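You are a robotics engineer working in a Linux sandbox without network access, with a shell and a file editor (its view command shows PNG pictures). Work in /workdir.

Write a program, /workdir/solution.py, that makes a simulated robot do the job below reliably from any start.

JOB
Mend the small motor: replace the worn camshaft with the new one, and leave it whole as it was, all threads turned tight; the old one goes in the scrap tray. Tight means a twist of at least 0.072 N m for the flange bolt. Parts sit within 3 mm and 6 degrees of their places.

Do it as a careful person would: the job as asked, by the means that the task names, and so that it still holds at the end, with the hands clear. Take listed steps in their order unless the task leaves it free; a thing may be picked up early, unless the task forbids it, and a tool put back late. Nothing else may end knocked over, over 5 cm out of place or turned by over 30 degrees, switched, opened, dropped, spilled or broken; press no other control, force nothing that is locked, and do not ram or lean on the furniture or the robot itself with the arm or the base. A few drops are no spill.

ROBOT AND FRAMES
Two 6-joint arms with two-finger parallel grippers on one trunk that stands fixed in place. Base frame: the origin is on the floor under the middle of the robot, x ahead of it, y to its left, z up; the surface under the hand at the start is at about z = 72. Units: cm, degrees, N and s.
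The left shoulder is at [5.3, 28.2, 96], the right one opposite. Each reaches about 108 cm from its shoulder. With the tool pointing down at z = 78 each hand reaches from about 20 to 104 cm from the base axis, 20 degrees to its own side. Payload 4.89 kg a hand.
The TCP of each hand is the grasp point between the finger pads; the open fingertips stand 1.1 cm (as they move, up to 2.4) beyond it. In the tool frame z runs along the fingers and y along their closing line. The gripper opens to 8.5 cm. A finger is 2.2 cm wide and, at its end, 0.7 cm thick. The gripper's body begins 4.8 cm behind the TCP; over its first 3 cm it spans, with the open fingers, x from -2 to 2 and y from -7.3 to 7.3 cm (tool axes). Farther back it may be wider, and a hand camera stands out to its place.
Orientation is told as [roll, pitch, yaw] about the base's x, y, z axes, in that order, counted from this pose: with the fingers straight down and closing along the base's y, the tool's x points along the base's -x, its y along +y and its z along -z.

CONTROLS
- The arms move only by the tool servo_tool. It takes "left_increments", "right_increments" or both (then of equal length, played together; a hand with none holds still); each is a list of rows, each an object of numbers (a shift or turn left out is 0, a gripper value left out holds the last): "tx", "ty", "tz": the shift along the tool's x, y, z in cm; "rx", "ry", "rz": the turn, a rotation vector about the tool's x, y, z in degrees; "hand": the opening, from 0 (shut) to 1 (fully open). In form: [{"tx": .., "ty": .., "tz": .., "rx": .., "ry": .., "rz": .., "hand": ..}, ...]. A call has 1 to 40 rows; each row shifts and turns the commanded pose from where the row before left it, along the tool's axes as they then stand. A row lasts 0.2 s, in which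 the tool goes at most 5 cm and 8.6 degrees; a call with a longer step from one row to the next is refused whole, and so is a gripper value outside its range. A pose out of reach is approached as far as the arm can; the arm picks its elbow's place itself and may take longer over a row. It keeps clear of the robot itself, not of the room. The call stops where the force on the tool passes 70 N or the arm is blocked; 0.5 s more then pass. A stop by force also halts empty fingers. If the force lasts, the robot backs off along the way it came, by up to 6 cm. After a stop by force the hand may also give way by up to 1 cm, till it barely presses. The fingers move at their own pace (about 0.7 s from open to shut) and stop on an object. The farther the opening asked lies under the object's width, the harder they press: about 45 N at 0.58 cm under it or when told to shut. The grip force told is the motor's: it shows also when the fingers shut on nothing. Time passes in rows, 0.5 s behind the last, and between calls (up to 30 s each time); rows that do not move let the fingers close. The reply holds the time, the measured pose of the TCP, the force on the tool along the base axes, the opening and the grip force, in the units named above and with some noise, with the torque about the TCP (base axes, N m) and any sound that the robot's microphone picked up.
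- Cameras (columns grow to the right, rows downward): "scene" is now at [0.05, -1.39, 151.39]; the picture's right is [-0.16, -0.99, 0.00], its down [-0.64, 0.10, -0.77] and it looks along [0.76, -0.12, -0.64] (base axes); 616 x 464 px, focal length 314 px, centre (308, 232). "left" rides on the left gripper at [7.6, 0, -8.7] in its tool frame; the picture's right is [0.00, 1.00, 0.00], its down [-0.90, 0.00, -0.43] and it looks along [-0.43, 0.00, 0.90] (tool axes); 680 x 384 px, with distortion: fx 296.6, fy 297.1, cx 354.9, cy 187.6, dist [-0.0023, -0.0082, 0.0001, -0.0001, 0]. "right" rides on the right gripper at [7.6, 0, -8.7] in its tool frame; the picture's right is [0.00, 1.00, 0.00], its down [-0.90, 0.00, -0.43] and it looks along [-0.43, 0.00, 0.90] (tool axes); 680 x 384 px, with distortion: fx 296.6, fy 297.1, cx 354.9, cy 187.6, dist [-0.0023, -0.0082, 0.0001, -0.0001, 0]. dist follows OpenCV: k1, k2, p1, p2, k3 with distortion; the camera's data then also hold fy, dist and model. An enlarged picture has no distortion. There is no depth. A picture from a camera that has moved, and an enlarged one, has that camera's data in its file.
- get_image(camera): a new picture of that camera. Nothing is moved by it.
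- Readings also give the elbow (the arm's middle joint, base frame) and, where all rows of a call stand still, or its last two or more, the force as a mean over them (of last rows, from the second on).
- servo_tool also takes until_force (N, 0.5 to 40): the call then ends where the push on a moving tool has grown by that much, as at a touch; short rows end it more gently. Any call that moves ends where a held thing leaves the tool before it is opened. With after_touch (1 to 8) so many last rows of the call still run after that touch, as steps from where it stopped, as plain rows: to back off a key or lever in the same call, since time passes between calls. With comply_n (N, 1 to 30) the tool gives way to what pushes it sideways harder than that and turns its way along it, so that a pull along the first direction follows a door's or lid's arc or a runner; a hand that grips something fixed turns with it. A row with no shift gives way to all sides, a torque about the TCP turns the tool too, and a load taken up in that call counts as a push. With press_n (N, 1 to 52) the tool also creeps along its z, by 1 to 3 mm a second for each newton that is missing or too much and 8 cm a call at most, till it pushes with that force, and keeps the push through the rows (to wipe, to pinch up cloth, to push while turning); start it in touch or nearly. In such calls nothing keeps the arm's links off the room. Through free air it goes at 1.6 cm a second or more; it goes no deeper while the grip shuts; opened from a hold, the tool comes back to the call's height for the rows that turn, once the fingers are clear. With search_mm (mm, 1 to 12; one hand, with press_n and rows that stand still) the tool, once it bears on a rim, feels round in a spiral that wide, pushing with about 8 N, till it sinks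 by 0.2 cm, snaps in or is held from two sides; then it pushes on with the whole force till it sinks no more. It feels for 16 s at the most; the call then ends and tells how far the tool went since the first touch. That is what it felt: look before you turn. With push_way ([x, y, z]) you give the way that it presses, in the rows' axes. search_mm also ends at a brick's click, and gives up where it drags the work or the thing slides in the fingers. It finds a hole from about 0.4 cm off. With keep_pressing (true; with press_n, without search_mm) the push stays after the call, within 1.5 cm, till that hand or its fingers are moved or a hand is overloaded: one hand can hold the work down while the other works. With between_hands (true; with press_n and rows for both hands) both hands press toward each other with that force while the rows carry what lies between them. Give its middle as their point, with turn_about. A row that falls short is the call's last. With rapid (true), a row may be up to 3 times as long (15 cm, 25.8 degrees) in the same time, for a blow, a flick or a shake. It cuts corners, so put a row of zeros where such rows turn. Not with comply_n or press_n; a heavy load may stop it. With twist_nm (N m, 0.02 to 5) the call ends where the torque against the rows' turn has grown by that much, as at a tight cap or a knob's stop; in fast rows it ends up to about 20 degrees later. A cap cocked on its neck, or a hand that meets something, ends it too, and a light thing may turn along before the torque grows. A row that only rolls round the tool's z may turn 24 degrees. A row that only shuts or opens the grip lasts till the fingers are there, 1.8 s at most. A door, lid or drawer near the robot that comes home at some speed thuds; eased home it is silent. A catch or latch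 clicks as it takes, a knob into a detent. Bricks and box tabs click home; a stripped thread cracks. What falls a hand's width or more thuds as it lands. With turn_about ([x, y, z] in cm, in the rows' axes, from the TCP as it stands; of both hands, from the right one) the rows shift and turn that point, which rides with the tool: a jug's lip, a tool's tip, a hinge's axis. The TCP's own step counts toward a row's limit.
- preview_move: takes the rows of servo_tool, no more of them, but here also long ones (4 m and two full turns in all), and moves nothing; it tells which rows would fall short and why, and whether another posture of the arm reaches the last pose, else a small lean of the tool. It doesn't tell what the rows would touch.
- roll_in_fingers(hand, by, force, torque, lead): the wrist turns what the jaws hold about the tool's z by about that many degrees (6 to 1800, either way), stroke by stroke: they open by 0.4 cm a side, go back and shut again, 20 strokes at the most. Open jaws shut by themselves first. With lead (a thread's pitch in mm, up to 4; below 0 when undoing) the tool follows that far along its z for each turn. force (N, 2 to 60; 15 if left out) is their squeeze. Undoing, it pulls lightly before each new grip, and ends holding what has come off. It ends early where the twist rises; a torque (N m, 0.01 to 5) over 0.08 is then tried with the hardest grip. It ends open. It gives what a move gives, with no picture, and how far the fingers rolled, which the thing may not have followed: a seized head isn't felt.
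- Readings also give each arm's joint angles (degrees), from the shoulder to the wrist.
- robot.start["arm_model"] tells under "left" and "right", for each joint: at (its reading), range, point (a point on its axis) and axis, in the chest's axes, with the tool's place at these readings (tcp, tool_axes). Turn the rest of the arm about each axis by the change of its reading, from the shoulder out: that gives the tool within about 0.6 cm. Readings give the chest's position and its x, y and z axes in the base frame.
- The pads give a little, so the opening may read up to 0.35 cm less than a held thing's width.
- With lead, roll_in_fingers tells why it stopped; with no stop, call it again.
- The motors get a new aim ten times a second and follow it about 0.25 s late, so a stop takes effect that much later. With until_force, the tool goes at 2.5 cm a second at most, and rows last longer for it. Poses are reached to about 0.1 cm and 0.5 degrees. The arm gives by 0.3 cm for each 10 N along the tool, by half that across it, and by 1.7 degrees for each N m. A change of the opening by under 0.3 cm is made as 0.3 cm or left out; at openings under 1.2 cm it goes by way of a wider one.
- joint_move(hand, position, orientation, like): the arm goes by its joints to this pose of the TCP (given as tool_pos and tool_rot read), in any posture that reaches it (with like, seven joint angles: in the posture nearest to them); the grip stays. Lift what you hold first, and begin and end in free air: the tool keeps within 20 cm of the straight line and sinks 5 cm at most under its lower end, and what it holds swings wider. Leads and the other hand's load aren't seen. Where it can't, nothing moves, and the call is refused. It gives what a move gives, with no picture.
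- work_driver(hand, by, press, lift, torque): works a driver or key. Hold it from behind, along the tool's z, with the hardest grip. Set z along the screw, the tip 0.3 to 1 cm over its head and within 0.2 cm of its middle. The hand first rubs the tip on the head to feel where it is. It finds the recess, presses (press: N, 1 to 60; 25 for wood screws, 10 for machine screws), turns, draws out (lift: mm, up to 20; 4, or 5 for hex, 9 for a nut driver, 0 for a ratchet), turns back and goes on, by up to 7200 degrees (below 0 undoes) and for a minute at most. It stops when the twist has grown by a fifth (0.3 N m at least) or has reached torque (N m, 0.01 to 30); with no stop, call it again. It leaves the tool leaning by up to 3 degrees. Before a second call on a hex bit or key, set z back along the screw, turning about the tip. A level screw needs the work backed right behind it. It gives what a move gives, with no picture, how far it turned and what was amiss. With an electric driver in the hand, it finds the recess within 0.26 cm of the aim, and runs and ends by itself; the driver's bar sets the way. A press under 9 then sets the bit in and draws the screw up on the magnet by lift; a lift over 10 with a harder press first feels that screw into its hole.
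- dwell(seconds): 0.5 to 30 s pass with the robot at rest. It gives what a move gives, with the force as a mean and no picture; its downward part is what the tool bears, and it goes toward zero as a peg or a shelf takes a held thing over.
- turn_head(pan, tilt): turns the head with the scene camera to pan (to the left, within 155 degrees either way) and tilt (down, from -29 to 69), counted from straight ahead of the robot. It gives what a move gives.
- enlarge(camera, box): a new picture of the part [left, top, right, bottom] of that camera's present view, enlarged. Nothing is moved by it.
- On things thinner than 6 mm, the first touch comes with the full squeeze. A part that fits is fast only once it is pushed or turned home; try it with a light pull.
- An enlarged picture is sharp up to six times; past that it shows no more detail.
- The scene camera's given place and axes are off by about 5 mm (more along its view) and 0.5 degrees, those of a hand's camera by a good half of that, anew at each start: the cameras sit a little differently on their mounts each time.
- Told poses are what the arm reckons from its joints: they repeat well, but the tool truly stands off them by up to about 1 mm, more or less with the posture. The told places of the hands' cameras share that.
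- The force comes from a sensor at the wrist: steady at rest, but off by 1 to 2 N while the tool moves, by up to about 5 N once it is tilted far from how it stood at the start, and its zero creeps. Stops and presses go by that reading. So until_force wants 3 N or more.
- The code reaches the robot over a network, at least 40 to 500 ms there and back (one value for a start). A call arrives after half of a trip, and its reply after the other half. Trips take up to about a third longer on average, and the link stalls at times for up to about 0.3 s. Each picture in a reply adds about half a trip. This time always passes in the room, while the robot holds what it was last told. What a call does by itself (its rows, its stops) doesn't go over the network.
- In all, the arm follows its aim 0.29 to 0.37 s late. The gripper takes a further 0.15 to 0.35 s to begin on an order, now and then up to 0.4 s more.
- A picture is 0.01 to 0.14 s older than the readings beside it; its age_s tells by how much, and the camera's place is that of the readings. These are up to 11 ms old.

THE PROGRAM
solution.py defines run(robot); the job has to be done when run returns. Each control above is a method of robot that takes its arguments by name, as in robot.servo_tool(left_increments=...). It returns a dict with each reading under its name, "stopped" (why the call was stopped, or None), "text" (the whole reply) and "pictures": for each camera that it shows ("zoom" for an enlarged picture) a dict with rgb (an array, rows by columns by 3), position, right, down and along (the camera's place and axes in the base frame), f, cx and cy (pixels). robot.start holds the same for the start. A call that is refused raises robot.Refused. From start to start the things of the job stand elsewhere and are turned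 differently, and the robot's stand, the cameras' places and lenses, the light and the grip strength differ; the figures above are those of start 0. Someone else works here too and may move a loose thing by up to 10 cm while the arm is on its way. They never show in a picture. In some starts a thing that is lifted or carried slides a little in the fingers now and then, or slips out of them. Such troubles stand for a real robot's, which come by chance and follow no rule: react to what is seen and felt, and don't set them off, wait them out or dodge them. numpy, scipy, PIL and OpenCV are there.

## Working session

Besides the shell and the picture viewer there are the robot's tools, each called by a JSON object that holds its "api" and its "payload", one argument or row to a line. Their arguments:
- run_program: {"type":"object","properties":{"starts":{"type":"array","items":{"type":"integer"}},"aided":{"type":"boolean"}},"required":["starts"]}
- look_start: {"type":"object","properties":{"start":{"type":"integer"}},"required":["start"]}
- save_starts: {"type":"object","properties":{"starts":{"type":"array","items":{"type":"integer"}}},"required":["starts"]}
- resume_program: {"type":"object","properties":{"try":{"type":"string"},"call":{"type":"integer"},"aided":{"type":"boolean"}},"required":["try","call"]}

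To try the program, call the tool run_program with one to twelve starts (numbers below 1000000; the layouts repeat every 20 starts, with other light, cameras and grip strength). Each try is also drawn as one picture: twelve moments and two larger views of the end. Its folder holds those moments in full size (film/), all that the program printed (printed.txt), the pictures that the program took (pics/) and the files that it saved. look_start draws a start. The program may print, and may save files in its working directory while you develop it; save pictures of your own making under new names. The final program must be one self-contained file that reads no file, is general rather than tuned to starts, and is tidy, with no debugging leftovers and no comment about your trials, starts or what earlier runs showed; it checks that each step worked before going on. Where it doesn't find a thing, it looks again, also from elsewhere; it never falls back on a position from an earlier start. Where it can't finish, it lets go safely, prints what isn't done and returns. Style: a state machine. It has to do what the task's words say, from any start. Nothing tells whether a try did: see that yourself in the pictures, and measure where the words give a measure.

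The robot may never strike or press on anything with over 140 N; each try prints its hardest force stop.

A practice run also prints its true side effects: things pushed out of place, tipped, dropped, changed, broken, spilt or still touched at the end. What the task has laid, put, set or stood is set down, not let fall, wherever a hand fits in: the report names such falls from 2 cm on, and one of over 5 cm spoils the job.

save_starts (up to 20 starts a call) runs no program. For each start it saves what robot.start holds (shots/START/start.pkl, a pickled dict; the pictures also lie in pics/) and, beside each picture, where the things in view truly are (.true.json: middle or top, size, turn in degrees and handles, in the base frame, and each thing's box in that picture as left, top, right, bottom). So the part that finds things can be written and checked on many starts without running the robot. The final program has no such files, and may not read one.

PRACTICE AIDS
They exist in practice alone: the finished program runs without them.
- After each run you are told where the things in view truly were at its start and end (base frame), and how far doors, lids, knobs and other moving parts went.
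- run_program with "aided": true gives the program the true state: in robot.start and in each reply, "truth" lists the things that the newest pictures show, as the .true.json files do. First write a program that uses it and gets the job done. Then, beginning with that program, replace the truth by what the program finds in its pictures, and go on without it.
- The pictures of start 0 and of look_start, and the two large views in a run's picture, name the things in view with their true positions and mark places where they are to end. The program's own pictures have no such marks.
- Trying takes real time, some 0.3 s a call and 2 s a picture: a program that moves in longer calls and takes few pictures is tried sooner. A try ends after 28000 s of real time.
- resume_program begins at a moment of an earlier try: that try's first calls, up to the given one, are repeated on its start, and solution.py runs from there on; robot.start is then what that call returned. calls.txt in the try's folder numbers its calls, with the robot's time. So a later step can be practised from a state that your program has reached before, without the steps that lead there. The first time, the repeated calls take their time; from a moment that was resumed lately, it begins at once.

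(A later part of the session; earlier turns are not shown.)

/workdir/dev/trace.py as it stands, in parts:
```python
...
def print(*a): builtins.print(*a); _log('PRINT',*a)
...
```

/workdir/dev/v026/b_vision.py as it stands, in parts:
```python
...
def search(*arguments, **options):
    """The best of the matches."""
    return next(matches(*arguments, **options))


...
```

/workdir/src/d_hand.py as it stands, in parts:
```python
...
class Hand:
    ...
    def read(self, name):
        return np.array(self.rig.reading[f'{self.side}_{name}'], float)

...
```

```bash
cd /workdir; for s in 40 41 43 55; do echo "--- $s"; grep -E "HOOK|PRINT|INJECT|search_mm" runs/028_start$s/log.txt | cut -c1-210 | sed 's/PRINT Trying to//' | head -42; done
```

```text
--- 40
[789] HOOK collar offset
[820]    r feel_in<feel 2 [79.16 1.06 84.73] [75.1 -0.2 -0.5] F [0.3 2.2 7.5] T -0.03 gap 2.35 {'press_n': 8, 'search_mm': 3, 'push_way': [-0.005235963831419578, 0.0087264158771845, 0.9999482158335472]} the rig
[848] HOOK timing 76.8 seen 85.3 true [('new camsh', 86.0, 82.9), ('thrust co', -91.0, 85.0)]
[848]  check that the dots still face each other: the new camshaft has been dragged round.
[1072] HOOK timing 76.3 seen 75.5 true [('new camsh', 76.0, 82.9), ('thrust co', -92.0, 85.0)]
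[1128] HOOK cover normal
[1196]  take off the cover: the cover does not come up.
[1383] HOOK timing 76.3 seen 74.8 true [('new camsh', 76.0, 82.9), ('thrust co', -92.0, 85.0)]
[1439] HOOK cover offset -2.7 0.15
[1468]    l feel_in<feel 2 [80.25 5.95 87.57] [11.6 -0.1 1.5] F [0.8 -0.8 -3.8] T -0.06 gap 4.72 {'press_n': 17, 'search_mm': 3, 'push_way': [0.001745328365898309, -0.0017453257076118663, 0.9999969538288953]} t
[1521]  take off the cover: the cover does not come up.
[1703] HOOK timing 76.3 seen 76.5 true [('new camsh', 78.0, 82.9), ('thrust co', -89.0, 85.0)]
[1759] HOOK cover drop 45.5
[1768] INJECT
[1774]  put the cover back: the cover slipped out of the fingers.
[1855]  take off the cover: the cover does not come up.
[2050] HOOK timing 76.3 seen 78.4 true [('new camsh', 78.0, 82.9), ('thrust co', -89.0, 85.0)]
[2107] HOOK cover offset 2.0 0.14
[2136]    l feel_in<feel 2 [80.19 5.91 87.73] [12.5 -0 1] F [0.6 -0.8 -3] T -0.03 gap 4.72 {'press_n': 17, 'search_mm': 3, 'push_way': [0.0069812602979615525, 0.0, 0.9999756307053949]} the left tool went since 
[2189]  take off the cover: the cover does not come up.
[2374] HOOK timing 76.3 seen 78.0 true [('new camsh', 78.0, 82.9), ('thrust co', -89.0, 85.0)]
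[2431] HOOK cover drop 47.3
[2440] INJECT
[2448]  put the cover back: the cover slipped out of the fingers.
[2529]  take off the cover: the cover does not come up.
[2720] HOOK timing 76.3 seen 78.1 true [('new camsh', 78.0, 82.9), ('thrust co', -89.0, 85.0)]
[2731] PRINT The motor is mended.
--- 41
[744]  fit the new camshaft: the new camshaft is not home in its seat.
[878] HOOK collar offset
[916] HOOK timing 75.6 seen 74.3 true [('new camsh', 74.0, 82.9), ('thrust co', -91.0, 85.0)]
[972] HOOK cover normal
[1042]  take off the cover: the cover does not come up.
[1277] HOOK timing 75.6 seen 74.6 true [('new camsh', 74.0, 82.9), ('thrust co', -91.0, 85.0)]
[1334] HOOK cover offset 2.0 0.18
[1361]    l feel_in<feel 2 [70.22 11.03 87.7] [11.9 -0.2 2.1] F [0.1 -0.7 -3.8] T 0.06 gap 4.72 {'press_n': 17, 'search_mm': 3, 'push_way': [0.0, 0.0052359638314195805, 0.9999862922474271]} the left tool went s
[1414]  take off the cover: the cover does not come up.
[1618]  undo the bolts: the stray bolt does not come up.
[1691]  undo the bolts: something is in the way of the left hand.
[1753]  undo the bolts: something is in the way of the left hand.
[1815]  undo the bolts: something is in the way of the left hand.
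[1877]  undo the bolts: something is in the way of the left hand.
[1936]  undo the bolts: something is in the way of the left hand.
[2000]  undo the bolts: something is in the way of the left hand.
[2059]  undo the bolts: something is in the way of the left hand.
[2123]  undo the bolts: something is in the way of the left hand.
[2174]  undo the bolts: the left hand was stopped: stopped in row 16 (left hand): the arm was blocked (forearm on something outside); the commanded pose is now the measured one.
[2234]  undo the bolts: the left hand was stopped: stopped in row 16 (left hand): the arm was blocked (hand on something outside); the commanded pose is now the measured one.
[2294]  undo the bolts: the left hand was stopped: stopped in row 16 (left hand): the arm was blocked (forearm on something outside); the commanded pose is now the measured one.
[2353]  undo the bolts: the left hand was stopped: stopped in row 16 (left hand): the force on the tool passed its limit at 70 N (the readings are from after the stop); the commanded pose is now 
[2414]  undo the bolts: the left hand was stopped: stopped in row 16 (left hand): the arm was blocked (forearm on something outside); the commanded pose is now the measured one.
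[2420] PRINT Not done: undo the bolts; take off the cover; take off the thrust collar; lay the worn camshaft in the scrap tray; fit the new camshaft; put the thrust collar back; check that the dots still face e
--- 43
[726]  fit the new camshaft: the new camshaft is not home in its seat.
[856] HOOK collar offset
[894] HOOK timing 76.0 seen 76.2 true [('new camsh', 74.0, 82.9), ('thrust co', -92.0, 85.0)]
[949] HOOK cover normal
[1020]  take off the cover: the cover does not come up.
[1218] HOOK timing 76.0 seen 74.1 true [('new camsh', 74.0, 82.9), ('thrust co', -92.0, 85.0)]
[1273] HOOK cover offset 2.6 0.14
[1308]    l feel_in<feel 2 [75.3 6 87.68] [12.2 0.4 -1.1] F [-0.6 0.6 -2.5] T 0.01 gap 4.72 {'press_n': 17, 'search_mm': 3, 'push_way': [-0.0017453283658983082, -0.003490646098658944, 0.9999923845803571]} the l
[1362]  take off the cover: the cover does not come up.
[1516]  take off the cover: the cover does not come up.
[1715] HOOK timing 76.0 seen 73.8 true [('new camsh', 74.0, 82.9), ('thrust co', -92.0, 85.0)]
[1770] HOOK cover drop 46.4
[1779] INJECT
[1784]  put the cover back: the cover slipped out of the fingers.
[1863]  take off the cover: the cover does not come up.
[2062] HOOK timing 76.0 seen 73.8 true [('new camsh', 74.0, 82.9), ('thrust co', -92.0, 85.0)]
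[2117] HOOK cover offset 1.5 0.02
[2186]  take off the cover: the cover does not come up.
[2417] HOOK timing 76.0 seen 74.9 true [('new camsh', 74.0, 82.9), ('thrust co', -92.0, 85.0)]
[2474] HOOK cover drop 40.9
[2477] INJECT
[2482]  put the cover back: the cover slipped out of the fingers.
[3643]  take off the cover: the cover does not come up.
[3794]  take off the cover: the cover slipped out of the fingers.
[3828]  take off the cover: the cover does not come up.
[4062] HOOK timing 76.0 seen 75.5 true [('new camsh', 76.0, 82.9), ('thrust co', -98.0, 85.0)]
[4072] PRINT The motor is mended.
--- 55
[897] HOOK collar offset
[944] HOOK timing 76.0 seen 76.4 true [('new camsh', 77.0, 82.9), ('thrust co', -90.0, 85.0)]
[1009] HOOK cover normal
[1092]  take off the cover: the cover does not come up.
[1322] HOOK timing 76.0 seen 76.5 true [('new camsh', 77.0, 82.9), ('thrust co', -90.0, 85.0)]
[1386] HOOK cover offset -1.9 0.05
[1417]    l feel_in<feel 2 [75.32 0.95 87.85] [10.7 -0.1 -1.3] F [-0.1 -0.1 -3.7] T -0.06 gap 4.71 {'press_n': 17, 'search_mm': 3, 'push_way': [-0.00523596383141958, 0.0017453044413689098, 0.9999847691815925]} 
[1481]  take off the cover: the cover does not come up.
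[1720] HOOK timing 76.0 seen 76.6 true [('new camsh', 77.0, 82.9), ('thrust co', -90.0, 85.0)]
[1786] HOOK cover drop 46.1
[1795] INJECT
[1800]  put the cover back: the cover slipped out of the fingers.
[1895]  take off the cover: the cover does not come up.
[2108] HOOK timing 76.0 seen 76.8 true [('new camsh', 77.0, 82.9), ('thrust co', -88.0, 85.0)]
[2172] HOOK cover offset -1.8 0.03
[2203]    l feel_in<feel 2 [75.34 0.94 87.74] [9.5 -0.2 -1.8] F [0.3 -0.6 -0.6] T 0.61 gap 4.71 {'press_n': 17, 'search_mm': 3, 'push_way': [0.0017453283658983086, -0.0017453257076118658, 0.9999969538288951]} t
[2269]  take off the cover: the cover does not come up.
[2499] HOOK timing 76.0 seen 78.7 true [('new camsh', 77.0, 82.9), ('thrust co', -88.0, 85.0)]
[2563] HOOK cover drop 45.7
[2574] INJECT
[2579]  put the cover back: the cover slipped out of the fingers.
[2674]  take off the cover: the cover does not come up.
[2914] HOOK timing 76.0 seen 77.6 true [('new camsh', 78.0, 82.9), ('thrust co', -91.0, 85.0)]
[2926] PRINT The motor is mended.
```

View /workdir/runs/028_start41/film.png

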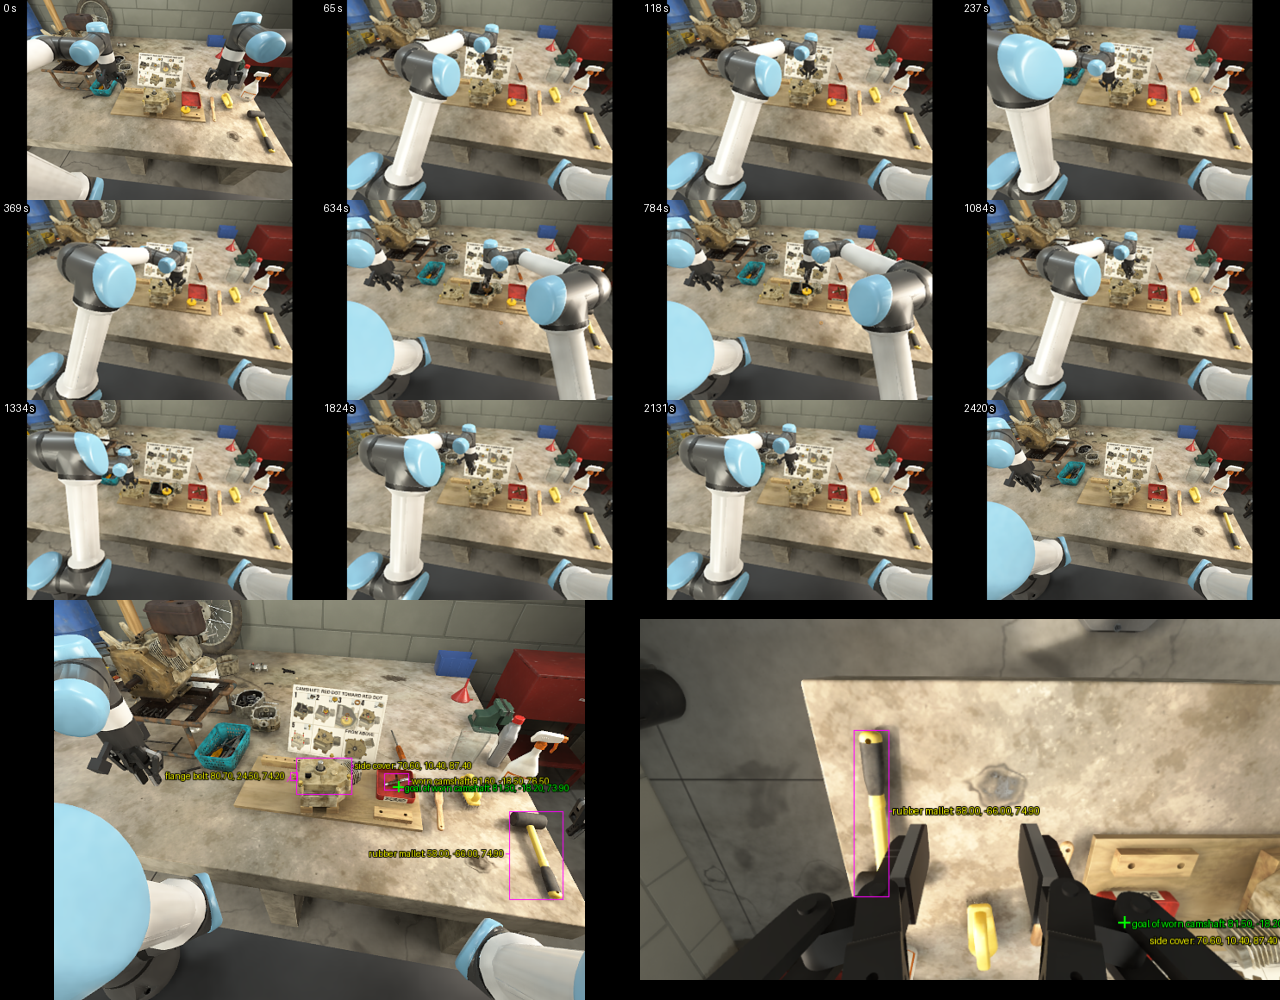

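```bash
cd /workdir && awk -F'[][]' '$2>=1414 && $2<=1625' runs/028_start41/log.txt | grep -v "look<\|move<travel\|move<rise\|grip<stroke" | cut -c1-190 | head -70
```

```text
[1414]    l grip<release 1 [70.29 11.02 87.65] [12.7 0.1 -0.3] F [-0.8 0 0.2] T -0.02 gap 5.76  
[1414] PRINT Trying to take off the cover: the cover does not come up.
[1416] == UNDO_BOLT
[1427] LOCATE bolt [77.89 6.86 89.32 16.07 0 0] d [-0.08 0.02 0.74 16.07 0 0] score 1.83 err[-0.01 0.06 -0.03 1.07] tilt 0 0.4s
[1430]    l move<__init__ 7 [77.97 6.81 90.06] [76 0.1 -0] F [-0.8 -0.2 -0.1] T -0.01 gap 2.08  
[1431]    l move<settle 1 [77.84 6.9 90.07] [75.9 0.1 -0] F [-0.5 0 -0.2] T -0.02 gap 2.08  
[1432]    l move<settle 1 [77.94 6.91 89.95] [76.4 0.1 -0] F [-0.4 -0.1 -0.3] T -0.02 gap 2.08  
[1434]    l move<approach 5 [77.88 6.85 88.74] [75.9 -0.5 -0.2] F [-0.3 0.2 -0.2] T -0.01 gap 2.08 {'until_force': 5} 
[1438]    l spin<stroke 11 [77.85 6.86 88.71] [-164.2 -0.1 0.3] F [-0.8 0.3 -0.5] T -0.02 gap 2.08  
[1442]    l spin<stroke 10 [77.96 6.9 88.82] [55.8 -0.3 -0.2] F [2.4 0.1 -0.3] T -0.04 gap 1.2  
[1443]    l is_free<undo_bolt 3 [77.9 6.82 89.12] [55.6 -0.1 -0.1] F [0.5 1.3 -1.2] T -0.05 gap 1.2  
[1444]    l is_free<undo_bolt 1 [77.91 6.87 88.93] [55.6 -0.2 -0.1] F [0.1 1.5 2.2] T -0.04 gap 1.2  
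[1445]    l grip<let_go 1 [77.82 6.82 88.82] [55.6 -0.2 -0.1] F [-0.5 -0.2 -0.1] T -0.03 gap 2.08  
[1446]    l move<let_go 1 [77.92 6.85 90.29] [55.6 -0.2 -0.1] F [0.4 0 -0.1] T -0.04 gap 2.08  
[1446] == UNDO_BOLT
[1458] LOCATE bolt [62.71 17.63 89.3 17.45 0 0] d [0.09 0.05 0.72 17.45 0 0] score 1.92 err[-0.09 0.03 -0.05 0.45] tilt 0 0.4s
[1460]    l move<__init__ 7 [62.71 17.64 90.01] [77.3 0 0.2] F [-0.1 0 0.4] T -0.02 gap 2.08  
[1462]    l move<approach 6 [62.72 17.65 88.71] [77.8 0.1 -0.3] F [-0.3 0.4 -0.1] T -0.03 gap 2.08 {'until_force': 5} 
[1466]    l spin<stroke 11 [62.73 17.63 88.7] [-162.7 -0.3 0] F [-0.3 0.3 -0.3] T -0.04 gap 2.08  
[1471]    l spin<stroke 12 [62.75 17.63 88.78] [115.8 -0.2 -0.3] F [-0.7 0.4 -0.2] T -0.03 gap 1.2  
[1472]    l is_free<undo_bolt 3 [62.74 17.65 89.1] [115.7 -0.2 -0.3] F [-0.4 -0.1 -0.8] T -0.04 gap 1.2  
[1473]    l is_free<undo_bolt 1 [62.75 17.65 88.8] [115.7 -0.2 -0.3] F [-0.2 -0.2 -0.1] T -0.03 gap 1.2  
[1474]    l grip<let_go 1 [62.75 17.65 88.8] [115.7 -0.2 -0.3] F [-0.3 0.3 -0.1] T -0.04 gap 2.08  
[1475]    l move<let_go 1 [62.72 17.65 90.27] [115.7 0.3 0.4] F [-0.7 0 -0.2] T -0.04 gap 2.08  
[1475] == UNDO_BOLT
[1483]    l move<approach 2 [66.54 0.74 92.1] [-50.1 -0.2 -0.3] F [-0.2 -0.4 0.1] T -0.03 gap 2.08 {'until_force': 8} 
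[1489] LOCATE bolt [66.48 0.9 89.34 -33.88 0 0] d [-0.09 0.06 0.75 -33.88 0 0] score 1.74 err[-0.02 -0 -0.01 -0.88] tilt 0 0.4s
[1492]    l move<__init__ 7 [66.52 0.95 90.04] [26 0 0.4] F [-0.6 0.5 -0.2] T -0.02 gap 2.08  
[1494]    l move<approach 6 [66.43 0.92 88.73] [26.1 0.2 -0.1] F [-0.5 -0.5 0.3] T -0.02 gap 2.08 {'until_force': 5} 
[1497]    l spin<stroke 8 [66.42 0.89 88.68] [-153.8 -0.2 -0.1] F [-0.2 -0.2 -0.1] T -0.02 gap 2.08  
[1498]    l move<settle 1 [66.52 0.92 88.79] [-153.7 0.4 -0] F [-0.8 -0.8 0.2] T -0.02 gap 2.08  
[1502]    l spin<stroke 8 [66.49 0.92 88.8] [26.2 0.3 0.1] F [-0.7 -0.6 -0.3] T -0.03 gap 1.2  
[1503]    l is_free<undo_bolt 3 [66.51 0.92 89.1] [26.2 0.3 0.1] F [0.2 0 -0.8] T -0.04 gap 1.2  
[1504]    l is_free<undo_bolt 1 [66.5 0.92 88.81] [26.2 0.3 0.1] F [0.3 -0.1 -0.3] T -0.04 gap 1.2  
[1506]    l grip<let_go 1 [66.5 0.92 88.81] [26.2 0.3 0.1] F [0.1 -0.1 -0.2] T -0.03 gap 2.08  
[1507]    l move<let_go 1 [66.49 0.91 90.28] [26.2 -0.3 0.1] F [-0.8 0.3 -0.3] T -0.03 gap 2.08  
[1507] == UNDO_BOLT
[1517] LOCATE bolt [75.84 19.04 88.41 -37.22 0 0] d [-0.08 -0.1 -0.17 -37.22 0 0] score 0.71 err[-5.16 -5.16 11.76 6.78] tilt 83 0.4s
[1527] LOCATE bolt [75.87 19.03 88.36 14.3 0 0] d [-0.06 -0.12 -0.22 14.3 0 0] score 0.76 err[-5.13 -5.17 11.71 -1.7] tilt 83 0.4s
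[1539] LOCATE bolt or its hole [75.96 19.05 87.58 0 0 0] d [0.03 -0.1 -0 0 0 0] score 1.53  0.3s
[1545]    l move<approach 4 [76.9 31 90.99] [-50 0.1 -0.1] F [-0.3 -0.3 0.2] T -0.03 gap 4.91 {'until_force': 8} 
[1551] LOCATE stray bolt [78.89 29.05 82.89 15.41 0 0] d [2.04 -1.9 0.95 15.41 0 0] score 0.24 err[-2.11 4.85 6.24 -0.59] tilt 83 0.3s
[1561] LOCATE stray bolt [76.86 31.68 83.29 -8.93 0 0] d [-0 0.73 1.35 -8.93 0 0] score 0.09 err[-4.14 7.48 6.64 -24.93] tilt 83 0.4s
[1577] LOCATE stray bolt [79.25 22.51 74.45 0.63 60.27 -57.07] d [-0.01 -0.05 0.06 0 4.73 4.61] score 1.55 err[-0.08 0.07 -0.05 -15.37] tilt 83 0.8s
[1590] LOCATE stray bolt [79.29 22.56 74.42 0.63 59.93 -57.42] d [0.04 0.06 -0.03 0 -0.34 -0.35] score 1.49 err[-0.02 0.12 -0.08 -15.37] tilt 83 0.8s
[1590] GRIP [80.3 23.6 73.8 -134 1.1 1.1] pitch -83 room 0.1 stretch 66.2
[1598]    l move<take 32 [80.26 23.58 93.01] [-133.7 1 0.9] F [-0.8 -0.1 -0.2] T -0.02 gap 2.92  
[1606]    l move<approach 34 [80.29 23.59 76.35] [-134.1 1.1 1] F [-0.5 -0.4 0.5] T -0.02 gap 2.92 {'until_force': 8} 
[1607]    l move<settle 1 [80.4 23.59 76.14] [-134.1 1 1.5] F [-0.9 0.3 0.4] T -0.02 gap 2.92  
[1608]    l move<approach 5 [80.29 23.57 74.36] [-134.1 1 1.1] F [-0.6 0.2 0.2] T -0.01 gap 2.92 {'until_force': 5} 
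[1611]    l move<take 7 [80.26 23.68 73.73] [-133.7 1.4 1.2] F [-0.8 -0.3 0.1] T -0.02 gap 2.92 {'until_force': 3} 
[1612]    l grip<take 1 [80.26 23.68 73.74] [-133.7 1.4 1.2] F [-0.9 -0.2 0.4] T -0.02 gap 1.68  
[1614]    l move<take 10 [80.05 23.45 74.78] [-133.6 0.7 2] F [1.7 2.9 0.1] T -0.03 gap 1.68 {'until_force': 15} stopped in row 9 (left hand): force
[1616]    l move<take 5 [80.32 23.5 74.09] [-133.7 1.1 1] F [1.3 2 7.5] T -0.07 gap 1.68 {'until_force': 15} 
[1618]    l grip<release 1 [80.34 23.49 74.09] [-133.8 1 0.9] F [-0.4 0 0.3] T -0.03 gap 2.92  
[1618] PRINT Trying to undo the bolts: the stray bolt does not come up.
[1620] == UNDO_BOLT
```

```bash
cd /workdir && awk -F'[][]' '$2>=1625' runs/028_start41/log.txt | grep -E "GRIP|PRINT|approach|stopped|LOCATE stray|LOCATE bolt or" | cut -c1-200 | head -50
```

```text
[1654] LOCATE bolt or its hole [75.85 19.12 87.5 0 0 0] d [-0.08 -0.03 -0.08 0 0 0] score 1.52  0.3s
[1664] LOCATE stray bolt [78.71 23.04 74.5 0.63 51.69 -64.94] d [-0.58 0.47 0.09 0 -8.24 -7.52] score 1.47 err[-0.09 0.05 0.01 -18.37] tilt 83 0.9s
[1676] LOCATE stray bolt [78.71 23.05 74.41 0.63 51.64 -64.98] d [0 0.01 -0.09 0 -0.05 -0.04] score 1.46 err[-0.08 0.06 -0.09 -18.37] tilt 83 0.9s
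[1676] GRIP [79.9 24 73.8 -141.8 1.4 1.1] pitch -83 room -0.0 stretch 65.7
[1691]    l move<approach 34 [79.91 23.73 76.87] [-141.8 1 1.4] F [0.1 0 0.4] T -0.02 gap 2.92 {'until_force': 8} stopped in row 34 (left hand): force
[1691] PRINT Trying to undo the bolts: something is in the way of the left hand.
[1728] LOCATE bolt or its hole [75.88 19.1 87.5 0 0 0] d [-0.04 -0.05 -0.09 0 0 0] score 1.48  0.3s
[1738] LOCATE stray bolt [78.7 23.05 74.38 0.63 51.63 -64.99] d [-0.01 0 -0.03 0 -0.01 -0.01] score 1.50 err[-0.1 0.06 -0.11 -18.37] tilt 83 0.8s
[1738] GRIP [79.8 24 73.8 -141.8 1.4 1.1] pitch -83 room -0.0 stretch 65.7
[1753]    l move<approach 34 [79.79 24 76.92] [-142 1.3 1] F [-0.7 -0.6 1.9] T -0.02 gap 2.92 {'until_force': 8} stopped in row 34 (left hand): force
[1753] PRINT Trying to undo the bolts: something is in the way of the left hand.
[1790] LOCATE bolt or its hole [75.88 19.12 87.5 0 0 0] d [-0.05 -0.03 -0.08 0 0 0] score 1.53  0.3s
[1800] LOCATE stray bolt [78.69 23.06 74.33 0.63 51.42 -65.15] d [-0.01 0.01 -0.05 0 -0.21 -0.16] score 1.49 err[-0.11 0.06 -0.17 -18.37] tilt 83 0.8s
[1800] GRIP [79.8 24 73.7 -141.9 1.3 1] pitch -83 room -0.1 stretch 65.6
[1815]    l move<approach 34 [79.82 24.06 76.89] [-141.9 1.2 1.3] F [0.1 0.3 1.4] T -0.01 gap 2.92 {'until_force': 8} stopped in row 34 (left hand): force
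[1815] PRINT Trying to undo the bolts: something is in the way of the left hand.
[1852] LOCATE bolt or its hole [75.88 19.1 87.49 0 0 0] d [-0.04 -0.04 -0.09 0 0 0] score 1.53  0.3s
[1862] LOCATE stray bolt [78.7 23.06 74.43 0.63 51.47 -65.11] d [0.01 0 0.1 0 0.05 0.04] score 1.44 err[-0.09 0.07 -0.06 -18.37] tilt 83 0.9s
[1862] GRIP [79.8 24 73.8 -141.9 1.3 1] pitch -83 room 0.0 stretch 65.6
[1877]    l move<approach 34 [79.99 23.76 76.91] [-142 1.1 1] F [-0.1 0.6 1.4] T -0.04 gap 2.92 {'until_force': 8} stopped in row 34 (left hand): force
[1877] PRINT Trying to undo the bolts: something is in the way of the left hand.
[1914] LOCATE bolt or its hole [75.87 19.11 87.51 0 0 0] d [-0.06 -0.03 -0.07 0 0 0] score 1.53  0.3s
[1923] LOCATE stray bolt [78.69 23.04 74.51 0.63 51.42 -65.15] d [-0.01 -0.02 0.07 0 -0.05 -0.04] score 1.46 err[-0.11 0.05 0.01 -18.37] tilt 83 0.9s
[1923] GRIP [80 24.1 74.4 -142.5 24.5 -29.1] pitch -45 room -3.4 stretch 57.6
[1936]    l move<approach 34 [78.95 23.05 84.57] [-142.4 24.5 -28.9] F [0.4 0.4 1.4] T 0.05 gap 2.92 {'until_force': 8} stopped in row 20 (left hand): force
[1936] PRINT Trying to undo the bolts: something is in the way of the left hand.
[1974] LOCATE bolt or its hole [75.85 19.11 87.46 0 0 0] d [-0.08 -0.04 -0.12 0 0 0] score 1.51  0.3s
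[1984] LOCATE stray bolt [78.69 23.05 74.37 0.63 51.47 -65.11] d [0 0 -0.14 0 0.05 0.04] score 1.48 err[-0.1 0.06 -0.13 -18.37] tilt 83 0.9s
[1984] GRIP [79.8 24 73.8 -141.9 1.3 1] pitch -83 room -0.1 stretch 65.6
[2000]    l move<approach 34 [79.8 23.97 76.9] [-142.1 1.2 1.1] F [0.2 0.3 0.4] T 0.0 gap 2.92 {'until_force': 8} stopped in row 34 (left hand): force
[2000] PRINT Trying to undo the bolts: something is in the way of the left hand.
[2036] LOCATE bolt or its hole [75.85 19.1 87.53 0 0 0] d [-0.08 -0.04 -0.05 0 0 0] score 1.50  0.3s
[2046] LOCATE stray bolt [78.67 23.04 74.42 0.63 51.68 -64.95] d [-0.02 -0.01 0.05 0 0.2 0.16] score 1.48 err[-0.13 0.06 -0.08 -18.37] tilt 83 0.9s
[2046] GRIP [80 24.1 74.3 -142.4 24.8 -28.9] pitch -45 room -3.3 stretch 57.6
[2059]    l move<approach 34 [78.79 23.11 84.72] [-142.5 24.8 -28.7] F [0.4 0.8 1.9] T 0.02 gap 2.92 {'until_force': 8} stopped in row 19 (left hand): force
[2059] PRINT Trying to undo the bolts: something is in the way of the left hand.
[2097] LOCATE bolt or its hole [75.8 19.15 87.51 0 0 0] d [-0.12 0.01 -0.07 0 0 0] score 1.53  0.3s
[2107] LOCATE stray bolt [78.71 23.05 74.39 0.63 51.51 -65.08] d [0.04 0.01 -0.03 0 -0.16 -0.13] score 1.48 err[-0.09 0.06 -0.11 -18.37] tilt 83 0.8s
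[2107] GRIP [79.8 24 73.8 -141.8 1.4 1.1] pitch -83 room -0.0 stretch 65.6
[2123]    l move<approach 34 [79.89 23.99 76.84] [-141.7 1.2 1.4] F [-0.2 0.7 0] T -0.01 gap 2.92 {'until_force': 8} stopped in row 34 (left hand): force
[2123] PRINT Trying to undo the bolts: something is in the way of the left hand.
[2159] LOCATE bolt or its hole [75.8 19.09 87.51 0 0 0] d [-0.13 -0.06 -0.07 0 0 0] score 1.52  0.3s
[2169] LOCATE stray bolt [78.71 23.04 74.4 0.63 51.62 -65] d [0 -0.01 0.02 0 0.11 0.09] score 1.48 err[-0.09 0.05 -0.09 -18.37] tilt 83 0.9s
[2169] GRIP [79.8 23.9 74.2 36.6 51.6 -65] pitch -0 room -3.7 stretch 65.9
[2174] PRINT Trying to undo the bolts: the left hand was stopped: stopped in row 16 (left hand): the arm was blocked (forearm on something outside); the commanded pose is now the measured one.
[2208] LOCATE bolt or its hole [74.75 20.05 87.49 0 0 0] d [-1.17 0.9 -0.09 0 0 0] score 1.49  0.3s
[2219] LOCATE bolt or its hole [74.75 20.05 87.53 0 0 0] d [0 -0 0.04 0 0 0] score 1.54  0.3s
[2229] LOCATE stray bolt [78.71 23.06 74.46 0.63 51.58 -65.03] d [-0 0.02 0.05 0 -0.04 -0.03] score 1.46 err[-0.09 0.07 -0.04 -18.37] tilt 83 0.8s
[2229] GRIP [79.8 23.9 74.3 36.6 51.6 -65] pitch -0 room -3.7 stretch 65.9
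[2234] PRINT Trying to undo the bolts: the left hand was stopped: stopped in row 16 (left hand): the arm was blocked (hand on something outside); the commanded pose is now the measured one.
```

```bash
cd /workdir && cat > tmp/rooms.py <<'EOF'
import re,glob
out=[]
for f in sorted(glob.glob('runs/02[0-8]_*/log.txt')):
    L=open(f).read().split('\n'); part=''
    for i,l in enumerate(L):
        m=re.search(r'LOCATE (.*?) \[',l)
        if m: part=m.group(1)
        m=re.search(r'GRIP \[(.*?)\] pitch (\S+) room (\S+)',l)
        if m and float(m.group(3))<0.7:
            res='?'
            for k in L[i+1:i+16]:
                if 'PRINT' in k: res=k.split(': ',1)[1][:45]; break
                if 'move<lift' in k: res='OK'; break
            out.append((float(m.group(3)),f[5:16],part,m.group(2),res))
for o in sorted(out): print(*o)
EOF
python3 tmp/rooms.py
```

```text
-3.7 028_start41 stray bolt -0 the left hand was stopped: stopped in row 16 
-3.7 028_start41 stray bolt -0 the left hand was stopped: stopped in row 16 
-3.7 028_start41 stray bolt -0 the left hand was stopped: stopped in row 16 
-3.7 028_start41 stray bolt -0 the left hand was stopped: stopped in row 16 
-3.7 028_start41 stray bolt -0 the left hand was stopped: stopped in row 16 
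-3.4 028_start41 stray bolt -45 something is in the way of the left hand.
-3.3 028_start41 stray bolt -45 something is in the way of the left hand.
-1.9 023_start45 worn camshaft 40 something is in the way of the right hand.
-1.5 023_start45 worn camshaft 60 the worn camshaft is no longer where it was.
-1.1 023_start45 worn camshaft 60 something is in the way of the right hand.
-1.1 023_start45 worn camshaft 60 something is in the way of the right hand.
-1.0 023_start40 cover -0 OK
-1.0 023_start45 cover -0 OK
-1.0 023_start55 cover -0 OK
-1.0 024_start41 cover -0 OK
-1.0 024_start60 cover -0 OK
-1.0 028_start40 cover -0 ?
-1.0 028_start40 cover -0 ?
-1.0 028_start40 cover -0 OK
-1.0 028_start40 cover -0 OK
-1.0 028_start40 cover -0 OK
-1.0 028_start40 cover -0 OK
-1.0 028_start40 cover -0 OK
-1.0 028_start40 cover -0 OK
-1.0 028_start41 cover -0 OK
-1.0 028_start41 cover -0 OK
-1.0 028_start43 cover -0 OK
-1.0 028_start43 cover -0 OK
-1.0 028_start43 cover -0 OK
-1.0 028_start43 cover -0 the cover does not come up.
-1.0 028_start43 cover -0 the cover does not come up.
-1.0 028_start43 cover -0 the cover does not come up.
-1.0 028_start55 cover -0 ?
-1.0 028_start55 cover -0 ?
-1.0 028_start55 cover -0 OK
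-1.0 028_start55 cover -0 OK
-1.0 028_start55 cover -0 the cover does not come up.
-1.0 028_start55 cover -0 the cover does not come up.
-0.9 023_start41 cover -0 OK
-0.9 023_start42 cover -0 OK
-0.9 023_start43 cover -0 OK
-0.9 023_start44 cover -0 OK
-0.9 023_start46 cover -0 OK
-0.9 023_start47 cover -0 OK
-0.9 023_start52 cover -0 OK
-0.9 023_start53 cover -0 OK
-0.9 023_start55 cover -0 the cover slipped out of the fingers.
-0.9 023_start59 cover -0 OK
-0.9 024_start40 cover -0 OK
-0.9 024_start43 cover -0 OK
-0.9 024_start45 cover -0 OK
-0.9 024_start52 cover -0 OK
-0.9 024_start53 cover -0 OK
-0.9 024_start53 cover -0 the cover slipped out of the fingers.
-0.9 024_start55 cover -0 OK
-0.9 024_start59 cover -0 OK
-0.9 024_start61 cover -0 OK
-0.9 028_start40 cover -0 the cover does not come up.
-0.9 028_start40 cover -0 the cover does not come up.
-0.9 028_start40 cover -0 the cover does not come up.
-0.9 028_start40 cover -0 the cover does not come up.
-0.9 028_start40 cover -0 the cover does not come up.
-0.9 028_start41 cover -0 the cover does not come up.
-0.9 028_start41 cover -0 the cover does not come up.
-0.9 028_start43 cover -0 ?
-0.9 028_start43 cover -0 OK
-0.9 028_start43 cover -0 OK
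-0.9 028_start43 cover -0 OK
-0.9 028_start43 cover -0 OK
-0.9 028_start43 cover -0 OK
-0.9 028_start43 cover -0 the cover does not come up.
-0.9 028_start43 cover -0 the cover does not come up.
-0.9 028_start43 cover -0 the cover does not come up.
-0.9 028_start43 cover -0 the cover does not come up.
-0.9 028_start55 cover -0 OK
-0.9 028_start55 cover -0 OK
-0.9 028_start55 cover -0 OK
-0.9 028_start55 cover -0 OK
-0.9 028_start55 cover -0 the cover does not come up.
-0.9 028_start55 cover -0 the cover does not come up.
-0.9 028_start55 cover -0 the cover does not come up.
-0.5 024_start55 collar -0 something is in the way of the right hand.
-0.4 024_start45 new camshaft 60 OK
-0.4 024_start55 collar -15 OK
-0.1 028_start41 stray bolt -83 something is in the way of the left hand.
-0.1 028_start41 stray bolt -83 something is in the way of the left hand.
-0.0 028_start41 stray bolt -83 something is in the way of the left hand.
-0.0 028_start41 stray bolt -83 something is in the way of the left hand.
0.0 028_start41 stray bolt -83 something is in the way of the left hand.
-0.0 028_start41 stray bolt -83 something is in the way of the left hand.
0.1 021_start75 stray bolt -83 OK
0.1 023_start41 worn camshaft 60 ?
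0.1 023_start46 collar -30 OK
0.1 028_start41 stray bolt -83 the stray bolt does not come up.
0.2 024_start60 worn camshaft 40 OK
0.3 023_start42 new camshaft 40 the new camshaft does not come up.
0.4 023_start41 worn camshaft 60 the worn camshaft is no longer where it was.
0.4 024_start43 new camshaft 60 something is in the way of the right hand.
0.5 023_start41 worn camshaft 60 the worn camshaft is no longer where it was.
0.5 023_start42 new camshaft -20 OK
0.5 023_start46 stray bolt -45 OK
0.6 023_start41 worn camshaft 60 the worn camshaft is no longer where it was.
0.6 024_start41 worn camshaft -20 OK
```

```bash
cd /workdir && awk -F'[][]' '$2>=2474 && $2<=3900' runs/028_start43/log.txt | grep -E "GRIP|PRINT|stopped|LOCATE|==" | cut -c1-170 | awk 'NR<14 || NR%6==0' | head -40; awk -F'[][]' '$2>=3400 && $2<=3643' runs/028_start43/log.txt | grep -E "GRIP|PRINT|stopped|LOCATE|==" | cut -c1-170 | tail -14
```

```text
[2482] PRINT Trying to put the cover back: the cover slipped out of the fingers.
[2485] == FIT_COVER
[2494] LOCATE cover [74.51 6.29 86.63 0.56 -8.78 12.86] d [-0.83 0.29 -1.01 0.56 -8.78 12.86] score 0.51 err[-0.68 -0.03 -6.34 -1.44] tilt 14 2.0s
[2505] LOCATE cover [73.75 5.64 87.54 -3.81 1.39 12.34] d [-1.6 -0.36 -0.11 -3.81 1.39 12.34] score 0.38 err[-1.47 -0.65 -5.61 -5.81] tilt 14 1.8s
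[2532] LOCATE cover [76.89 6.53 77.46 39.83 -27.97 31.84] d [-0.04 0.12 -0.13 3.83 2.03 1.84] score 0.50 err[1.73 0.24 -15.21 37.83] tilt 14 1.8s
[2567] LOCATE cover [84.38 4.3 84.46 -11.48 -4.34 -12.59] d [0.65 -0.11 -1.13 6.51 10.66 2.41] score 0.39 err[9.24 -2.01 -8.53 -13.48] tilt 14 2.2s
[2606] LOCATE cover [70.62 -2.82 84.38 -45.69 8.26 -46.97] d [-0.31 0.38 0.78 -3.7 8.26 -1.97] score 0.39 err[-4.39 -9.08 -8.69 -47.69] tilt 14 1.8s
[2663] LOCATE cover [75 6.8 90.42 -1.35 24.15 15.13] d [0.08 -0.01 0.83 -1.35 9.15 0.13] score 0.51 err[-0.27 0.68 -3.09 -3.35] tilt 14 1.9s
[2703] LOCATE cover [74.53 7.37 88.78 -4.21 35.36 0.61] d [-1.6 0.56 1.19 -4.21 -9.64 0.61] score 0.52 err[-0.64 1.37 -4.86 -6.21] tilt 14 1.9s
[2734] LOCATE cover [75.5 7.27 87.21 5.62 32.87 -6.98] d [0.57 0.06 -0.38 -0.38 -12.13 -6.98] score 0.46 err[0.39 1.23 -6.38 3.62] tilt 14 1.8s
[2787] LOCATE cover [69.11 7.39 75.65 16.41 -0.41 -53.87] d [0.19 -0.22 0.06 -1.59 -0.41 -8.87] score 0.51 err[-5.95 1.09 -17.25 14.41] tilt 14 1.9s
[2822] LOCATE cover [75.14 6.81 91.04 4.73 -8.82 3.27] d [-0.18 -0.4 1.45 -1.28 -8.82 -11.73] score 0.60 err[-0.03 0.49 -1.92 2.73] tilt 14 1.8s
[2856] LOCATE cover [74.01 -2.88 79.37 8.78 -29.53 26.46] d [0.28 -0.49 -0.22 2.78 0.47 11.46] score 0.40 err[-1.14 -9.16 -13.27 6.78] tilt 14 2.0s
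[3062] LOCATE cover [72.67 6.43 90.4 -2.78 -0.64 36.56] d [-0.65 1.22 0.81 3.22 -0.64 -8.44] score 0.74 err[-2.64 0.13 -2.73 -4.78] tilt 14 2.2s
[3241] LOCATE cover [44.72 -5.98 90.28 1.97 -8.66 -34.03] d [0.59 -0.39 0.69 1.96 -8.66 10.97] score 0.42 err[-30.57 -11.98 2.05 -2.03] tilt 2 3.0s
[3478] LOCATE cover [72.83 -18.81 76.02 -22.69 -10.66 46.29] d [-0.1 -0.42 0.43 -10.69 -10.66 1.29] score 0.46 err[-2.63 -24.83 -12.37 -26.69] tilt 2 2.1s
[3608] == REMOVE_COVER
[3655] LOCATE bolt [82.98 1.8 89.38 14.62 0 0] d [-0.04 0.05 0.76 14.62 0 0] score 1.83 err[-0.02 -0 0.03 -0.38] tilt 0 0.4s
[3745] LOCATE bolt [81.09 14.05 89.35 16.87 0 0] d [-0.05 -0.02 0.73 16.87 0 0] score 1.85 err[-0.01 -0.05 -0 0.87] tilt 0 0.4s
[3798] == REMOVE_COVER
[3841] LOCATE bolt [82.99 1.82 89.45 18.68 0 0] d [-0.03 0.08 0.83 18.68 0 0] score 1.89 err[-0.01 0.02 0.1 0.68] tilt 0 0.4s
[3414] LOCATE cover [82.18 -9.57 88.58 -22.35 1.33 -45.87] d [0.45 -0.78 -1.01 1.65 1.33 -0.87] score 0.33 err[6.95 -15.56 0.24 -26.35] tilt 2 2.6s
[3444] LOCATE cover [87.61 2.89 90.47 -22.42 1.02 54.85] d [1.08 -1.52 0.88 13.58 1.02 9.85] score 0.76 err[12.04 -3.09 1.9 -26.42] tilt 2 2.5s
[3478] LOCATE cover [72.83 -18.81 76.02 -22.69 -10.66 46.29] d [-0.1 -0.42 0.43 -10.69 -10.66 1.29] score 0.46 err[-2.63 -24.83 -12.37 -26.69] tilt 2 2.1s
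[3526] LOCATE cover [75.32 6.04 88.4 4.52 0 0] d [-0.01 -0.37 0.81 -1.48 0 -15] score 1.17 err[-0.01 0.05 -0.1 0.52] tilt 2 2.5s
[3559] LOCATE cover [75.35 5.99 88.37 3.91 0 0] d [0.03 -0.05 -0.03 -0.61 0 0] score 1.40 err[0.02 -0 -0.13 -0.09] tilt 2 2.7s
[3559] GRIP [75.4 6 88.5 15.9 0 0] pitch -0 room -0.9 stretch 69.7
[3593]    l move<feel_in 48 [75.38 6.01 88.05] [12 0.2 0] F [-1.7 0.1 -4.2] T -0.08 gap 4.72 {'until_force': 14} stopped in row 8 (left hand): force
[3608] LOCATE cover [75.35 5.99 87.62 -0.12 0 0] d [0.01 -0.01 -0.02 -0.12 0 0] score 1.61 err[0.05 -0.01 0.02 -0.12] tilt 0 2.7s
[3608] == REMOVE_COVER
[3621] LOCATE cover [75.31 6.01 87.62 -0.12 0 0] d [-0.04 0.03 -0 0 0 0] score 1.60 err[0.01 0.01 0.02 -0.12] tilt 0 2.6s
[3621] GRIP [75.3 6 87.7 11.9 0 0] pitch -0 room -1.0 stretch 69.4
[3640]    l move<take 13 [75.35 5.99 88.39] [11.9 -0.3 0] F [-1.4 -1.3 -4.6] T -0.04 gap 4.72 {'until_force': 15} stopped in row 8 (left hand): force
[3643] PRINT Trying to take off the cover: the cover does not come up.
```

```bash
cd /workdir && cat dev/dv.py | head -70; ls runs/028_start41 runs/028_start41/pics | head; ls runs/028_start41/pics | wc -l; awk -F'[][]' '$2>=1130 && $2<=1414' runs/028_start41/log.txt | grep -E "GRIP|PRINT|stopped|LOCATE|==|ound|thud" | cut -c1-170; df -h /workdir | tail -1
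```

```text
import sys,glob,pickle,json,re,os,time
for f in sorted(glob.glob('/workdir/src/[a-c]_*.py')): exec(open(f).read())
def pic(f):
    p=json.load(open(f[:-4]+'.json')); p['rgb']=cv2.imread(f)[:,:,::-1].copy(); return p
def V(f,m=np.zeros(6)):
    v=View(pic(f),m); v.file=f; return v
SH={0:(0,0),14:(0,0),15:(-5,-5),19:(-10,-5),**{k:(-10,5) for k in (1,10,11,13,18)}}
def O(s): return np.r_[SH.get(s%20,(-5,0)),0,0.,0,0]
def M(s): return O(s)+[80.3,6,87.6,0,0,0]
S8=(0,1,4,5,6,7,8,9,10,14,15,19)
def files(s,kind,run='008'): return sorted(glob.glob(f'/workdir/runs/{run}_start{s}/pics/*_{kind}.png'),key=lambda f:int(os.path.basename(f).split('_')[0]))
def draw(v,outs,sc=2,crop=None,text=''):
    im=np.clip(np.exp(v.log)-25,0,255).astype(np.uint8)[:,:,::-1]
    if crop:
        px=v.project(outs[0][:,:3]); c=(px.min(0)+px.max(0))/2; sc=crop/((px.max(0)-px.min(0)).max()*1.3+10); W=H=crop; off=np.array([crop/2,crop/2])-c*sc
    else: W,H=(v.size*sc).astype(int); off=np.ones(2)*(sc-1)/2
    im=cv2.warpAffine(im,np.array([[sc,0,off[0]],[0,sc,off[1]]],float),(int(W),int(H)),flags=cv2.INTER_CUBIC)
    for o,c in zip(outs,[(0,0,255),(255,0,0),(0,255,0),(255,0,255)]*9):
        for p in v.project(o[:,:3])*sc+off:
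            if abs(p).max()<5000: cv2.circle(im,(int(p[0]*16),int(p[1]*16)),14,c,-1,cv2.LINE_AA,4)
    if text: cv2.putText(im,text,(2,12),0,0.42,(255,255,255),3); cv2.putText(im,text,(2,12),0,0.42,(160,0,0),1)
    return im
def mont(ims,cols,out='/workdir/tmp/m1.png'):
    h=max(i.shape[0] for i in ims); w=max(i.shape[1] for i in ims); Mm=np.zeros((-(-len(ims)//cols)*h,cols*w,3),np.uint8)
    for k,i in enumerate(ims): Mm[k//cols*h:k//cols*h+i.shape[0],k%cols*w:k%cols*w+i.shape[1]]=i
    cv2.imwrite(out,Mm)
CAMT={'left':np.array([7.59,-0.015,-8.58]),'right':np.array([7.515,0.068,-8.755])}
CAMA=np.array([[0,1,0],[-0.9028,0,-0.4301],[-0.4301,0,0.9028]])
def tool(v,h):
    R=v.told_axes.T@CAMA; return R,v.told_eye-R@CAMT[h]
np.set_printoptions(precision=3,suppress=True,linewidth=200)
def top(v,c,half,n=480,grid=1,rel=None):
    res=2*half/n; t=(np.arange(n)-(n-1)/2)*res; X,Y=np.meshgrid(c[0]-t,c[1]-t,indexing='ij')
    uv=v.project(np.stack([X,Y,np.full_like(X,c[2])],-1)).astype(np.float32)
    im=cv2.remap(np.clip(np.exp(v.log)-25,0,255).astype(np.uint8),uv,None,cv2.INTER_CUBIC)[:,:,::-1].copy()
    for x in np.arange(-int(half/grid),int(half/grid)+1)*grid:
        i=int(round(-x/res+(n-1)/2)); cv2.putText(im,'%g'%x,(0,i+4),0,0.35,(0,255,0),1); cv2.putText(im,'%g'%x,(i-5,10),0,0.35,(0,255,0),1)
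        for y in np.arange(-int(half/grid),int(half/grid)+1)*grid: cv2.circle(im,(int(round(-y/res+(n-1)/2)),i),1,(255,0,0),-1)
    return im
X8=pickle.load(open('/workdir/tmp/cal.pkl','rb'))
def nth(k,h):
    for s in S8:
        fs=sorted(glob.glob(f'/workdir/runs/008_start{s}/pics/*.png'))
        n=len(fs)-(2 if s in (5,6,8,10,15,19) else 0)
        if k+33<n: yield s,V(fs[k+33],X8[s,h][4:] if h else np.zeros(6))
def ln(a,b,n): return path([a,b],np.linalg.norm(np.subtract(a,b))/(n+.5))
rnd=np.random.default_rng(0)
def rep(n,res):
    e=np.array([r[0] for r in res]); s=np.array([r[1] for r in res])
    print(f'{n:14s} n={len(s)} score {s.min():.2f}..{np.median(s):.2f}..{s.max():.2f} mean',e.mean(0).round(2),'max',abs(e).max(0).round(2),flush=True)
def J(p,a): return p+np.r_[rnd.uniform(-a,a,2),0,0]
def dims(name,items,f,d0,reaches=(.2,.1,.06),fr=.5):
    vs=[(v,np.array(p,float)+O(s)+np.r_[(X8[s,h][:4]-M(s))[:3],0]) for k,h,p in items for s,v in nth(k,h)]
    def lay(d):
        m=f(d); return [(v,placed(o,p),c) for v,p in vs for o,c in m]
    d=fit(lay,d0,np.ones(len(d0))*fr,reaches); print(name,d); return d
R='right';L='left'
def mounts(d):
    ms=[np.array(re.search(r'\[([^\]]*)\]',l.split('calibrate_mount')[1]).group(1).split(),float) for l in open(f'/workdir/runs/{d}/log.txt') if 'calibrate_mount' in l]
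    return {'right':ms[-2],'left':ms[-1]}
def locs(d,name):
    """(views, guess, place, line) of each LOCATE of that part in a try"""
    calls=[(float(l.split()[1]),int(l.split()[0])) for l in open(f'/workdir/runs/{d}/calls.txt') if 'enlarge' in l or 'get_image' in l]
    m=mounts(d)
    h='right'
    for l in open(f'/workdir/runs/{d}/log.txt'):
        if ' look<' in l: h='left' if ' l look' in l else 'right'
        if 'LOCATE '+name in l:
            t=float(l[1:l.index(']')]); b=[np.array(x.split(),float) for x in re.findall(r'\[([^\]]*)\]',l)[1:3]]
            ks=[k for tt,k in calls if tt<t+2.5][-2:]
runs/028_start41:
calls.txt
film
film.png
log.txt
pics
printed.txt
solution.py

runs/028_start41/pics:
470
[1141] == UNDO_BOLT
[1155] LOCATE bolt [66.49 0.91 89.29 -35.43 0 0] d [-0.04 0.04 0.7 -35.43 0 0] score 1.79 err[-0.01 0.01 -0.06 -0.43] tilt 0 0.4s
[1182] == UNDO_BOLT
[1193] LOCATE bolt [75.96 19.1 89.33 19.1 0 0] d [0.04 -0.06 0.74 19.1 0 0] score 1.75 err[-0.04 -0 -0.02 1.1] tilt 0 0.4s
[1212] == REMOVE_COVER
[1223] LOCATE cover [70.18 11.05 87.58 0.44 0 0] d [-0.04 0.03 -0.01 -0.06 0 0] score 1.68 err[-0.02 0.05 -0.02 0.44] tilt 0 2.7s
[1223] GRIP [70.2 11 87.7 12.4 0 0] pitch -0 room -1.0 stretch 62.7
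[1256]    l move<lower 27 [72.08 34.8 76.4] [12 0 0] F [-0.2 0.6 -5.3] T -0.02 gap 4.72 {'until_force': 3.5} stopped in row 16 (left hand): force
[1260] == CHECK_TIMING
[1277] LOCATE new camshaft [69 6.11 84.51 74.58 0 0] d [-0.06 -0.07 0.09 -1.82 0 0] score 1.86 err[-0 -0.09 0.08 0.58] tilt 0 4.3s
[1277] == FIT_COVER
[1298] LOCATE open case [70.2 11.02 87.59 0.32 0 0] d [-0.03 0 -0 -0.17 0 0] score 1.64  0.7s
[1313] LOCATE cover [72.14 34.79 76.27 -0.03 0 0] d [0.09 -0.01 -0.03 -0.03 0 0] score 1.89 err[0.04 -0.01 -0.03 -0.03] tilt 0 2.8s
[1313] GRIP [72.1 34.8 76.4 12 0 0] pitch -0 room 7.4 stretch 55.6
[1353]    l move<feel_in 49 [70.29 10.98 88.58] [14.1 0.2 0] F [-1 0.2 -5.4] T -0.05 gap 4.72 {'until_force': 14} stopped in row 6 (left hand): force
[1361]    l feel_in<feel 2 [70.22 11.03 87.7] [11.9 -0.2 2.1] F [0.1 -0.7 -3.8] T 0.06 gap 4.72 {'press_n': 17, 'search_mm': 3, 'push_way': [0.0, 0.0052359638314195805, 0
[1365]    l move<feel_in 4 [70.32 10.99 87.64] [12.7 -0.2 0.5] F [-1.6 0.7 -2.4] T -0.14 gap 4.72 {'until_force': 14} stopped in row 4 (left hand): force
[1380] LOCATE cover [70.24 10.99 87.58 0.63 0 0] d [0.05 -0.02 -0.01 0.3 0 0] score 1.64 err[-0.06 -0.01 -0.02 0.63] tilt 0 2.8s
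[1380] == REMOVE_COVER
[1393] LOCATE cover [70.24 11 87.58 0.58 0 0] d [-0 0.01 -0 -0.05 0 0] score 1.65 err[-0.06 -0 -0.02 0.58] tilt 0 2.8s
[1393] GRIP [70.2 11 87.7 12.6 0 0] pitch -0 room -0.9 stretch 62.8
[1412]    l move<take 13 [70.25 11.02 88.61] [12.5 -0.1 -0.2] F [-1.6 0 -5.1] T -0.15 gap 4.72 {'until_force': 15} stopped in row 7 (left hand): force
[1414] PRINT Trying to take off the cover: the cover does not come up.
/dev/vda        252G  4.1G   78G   6% /
```

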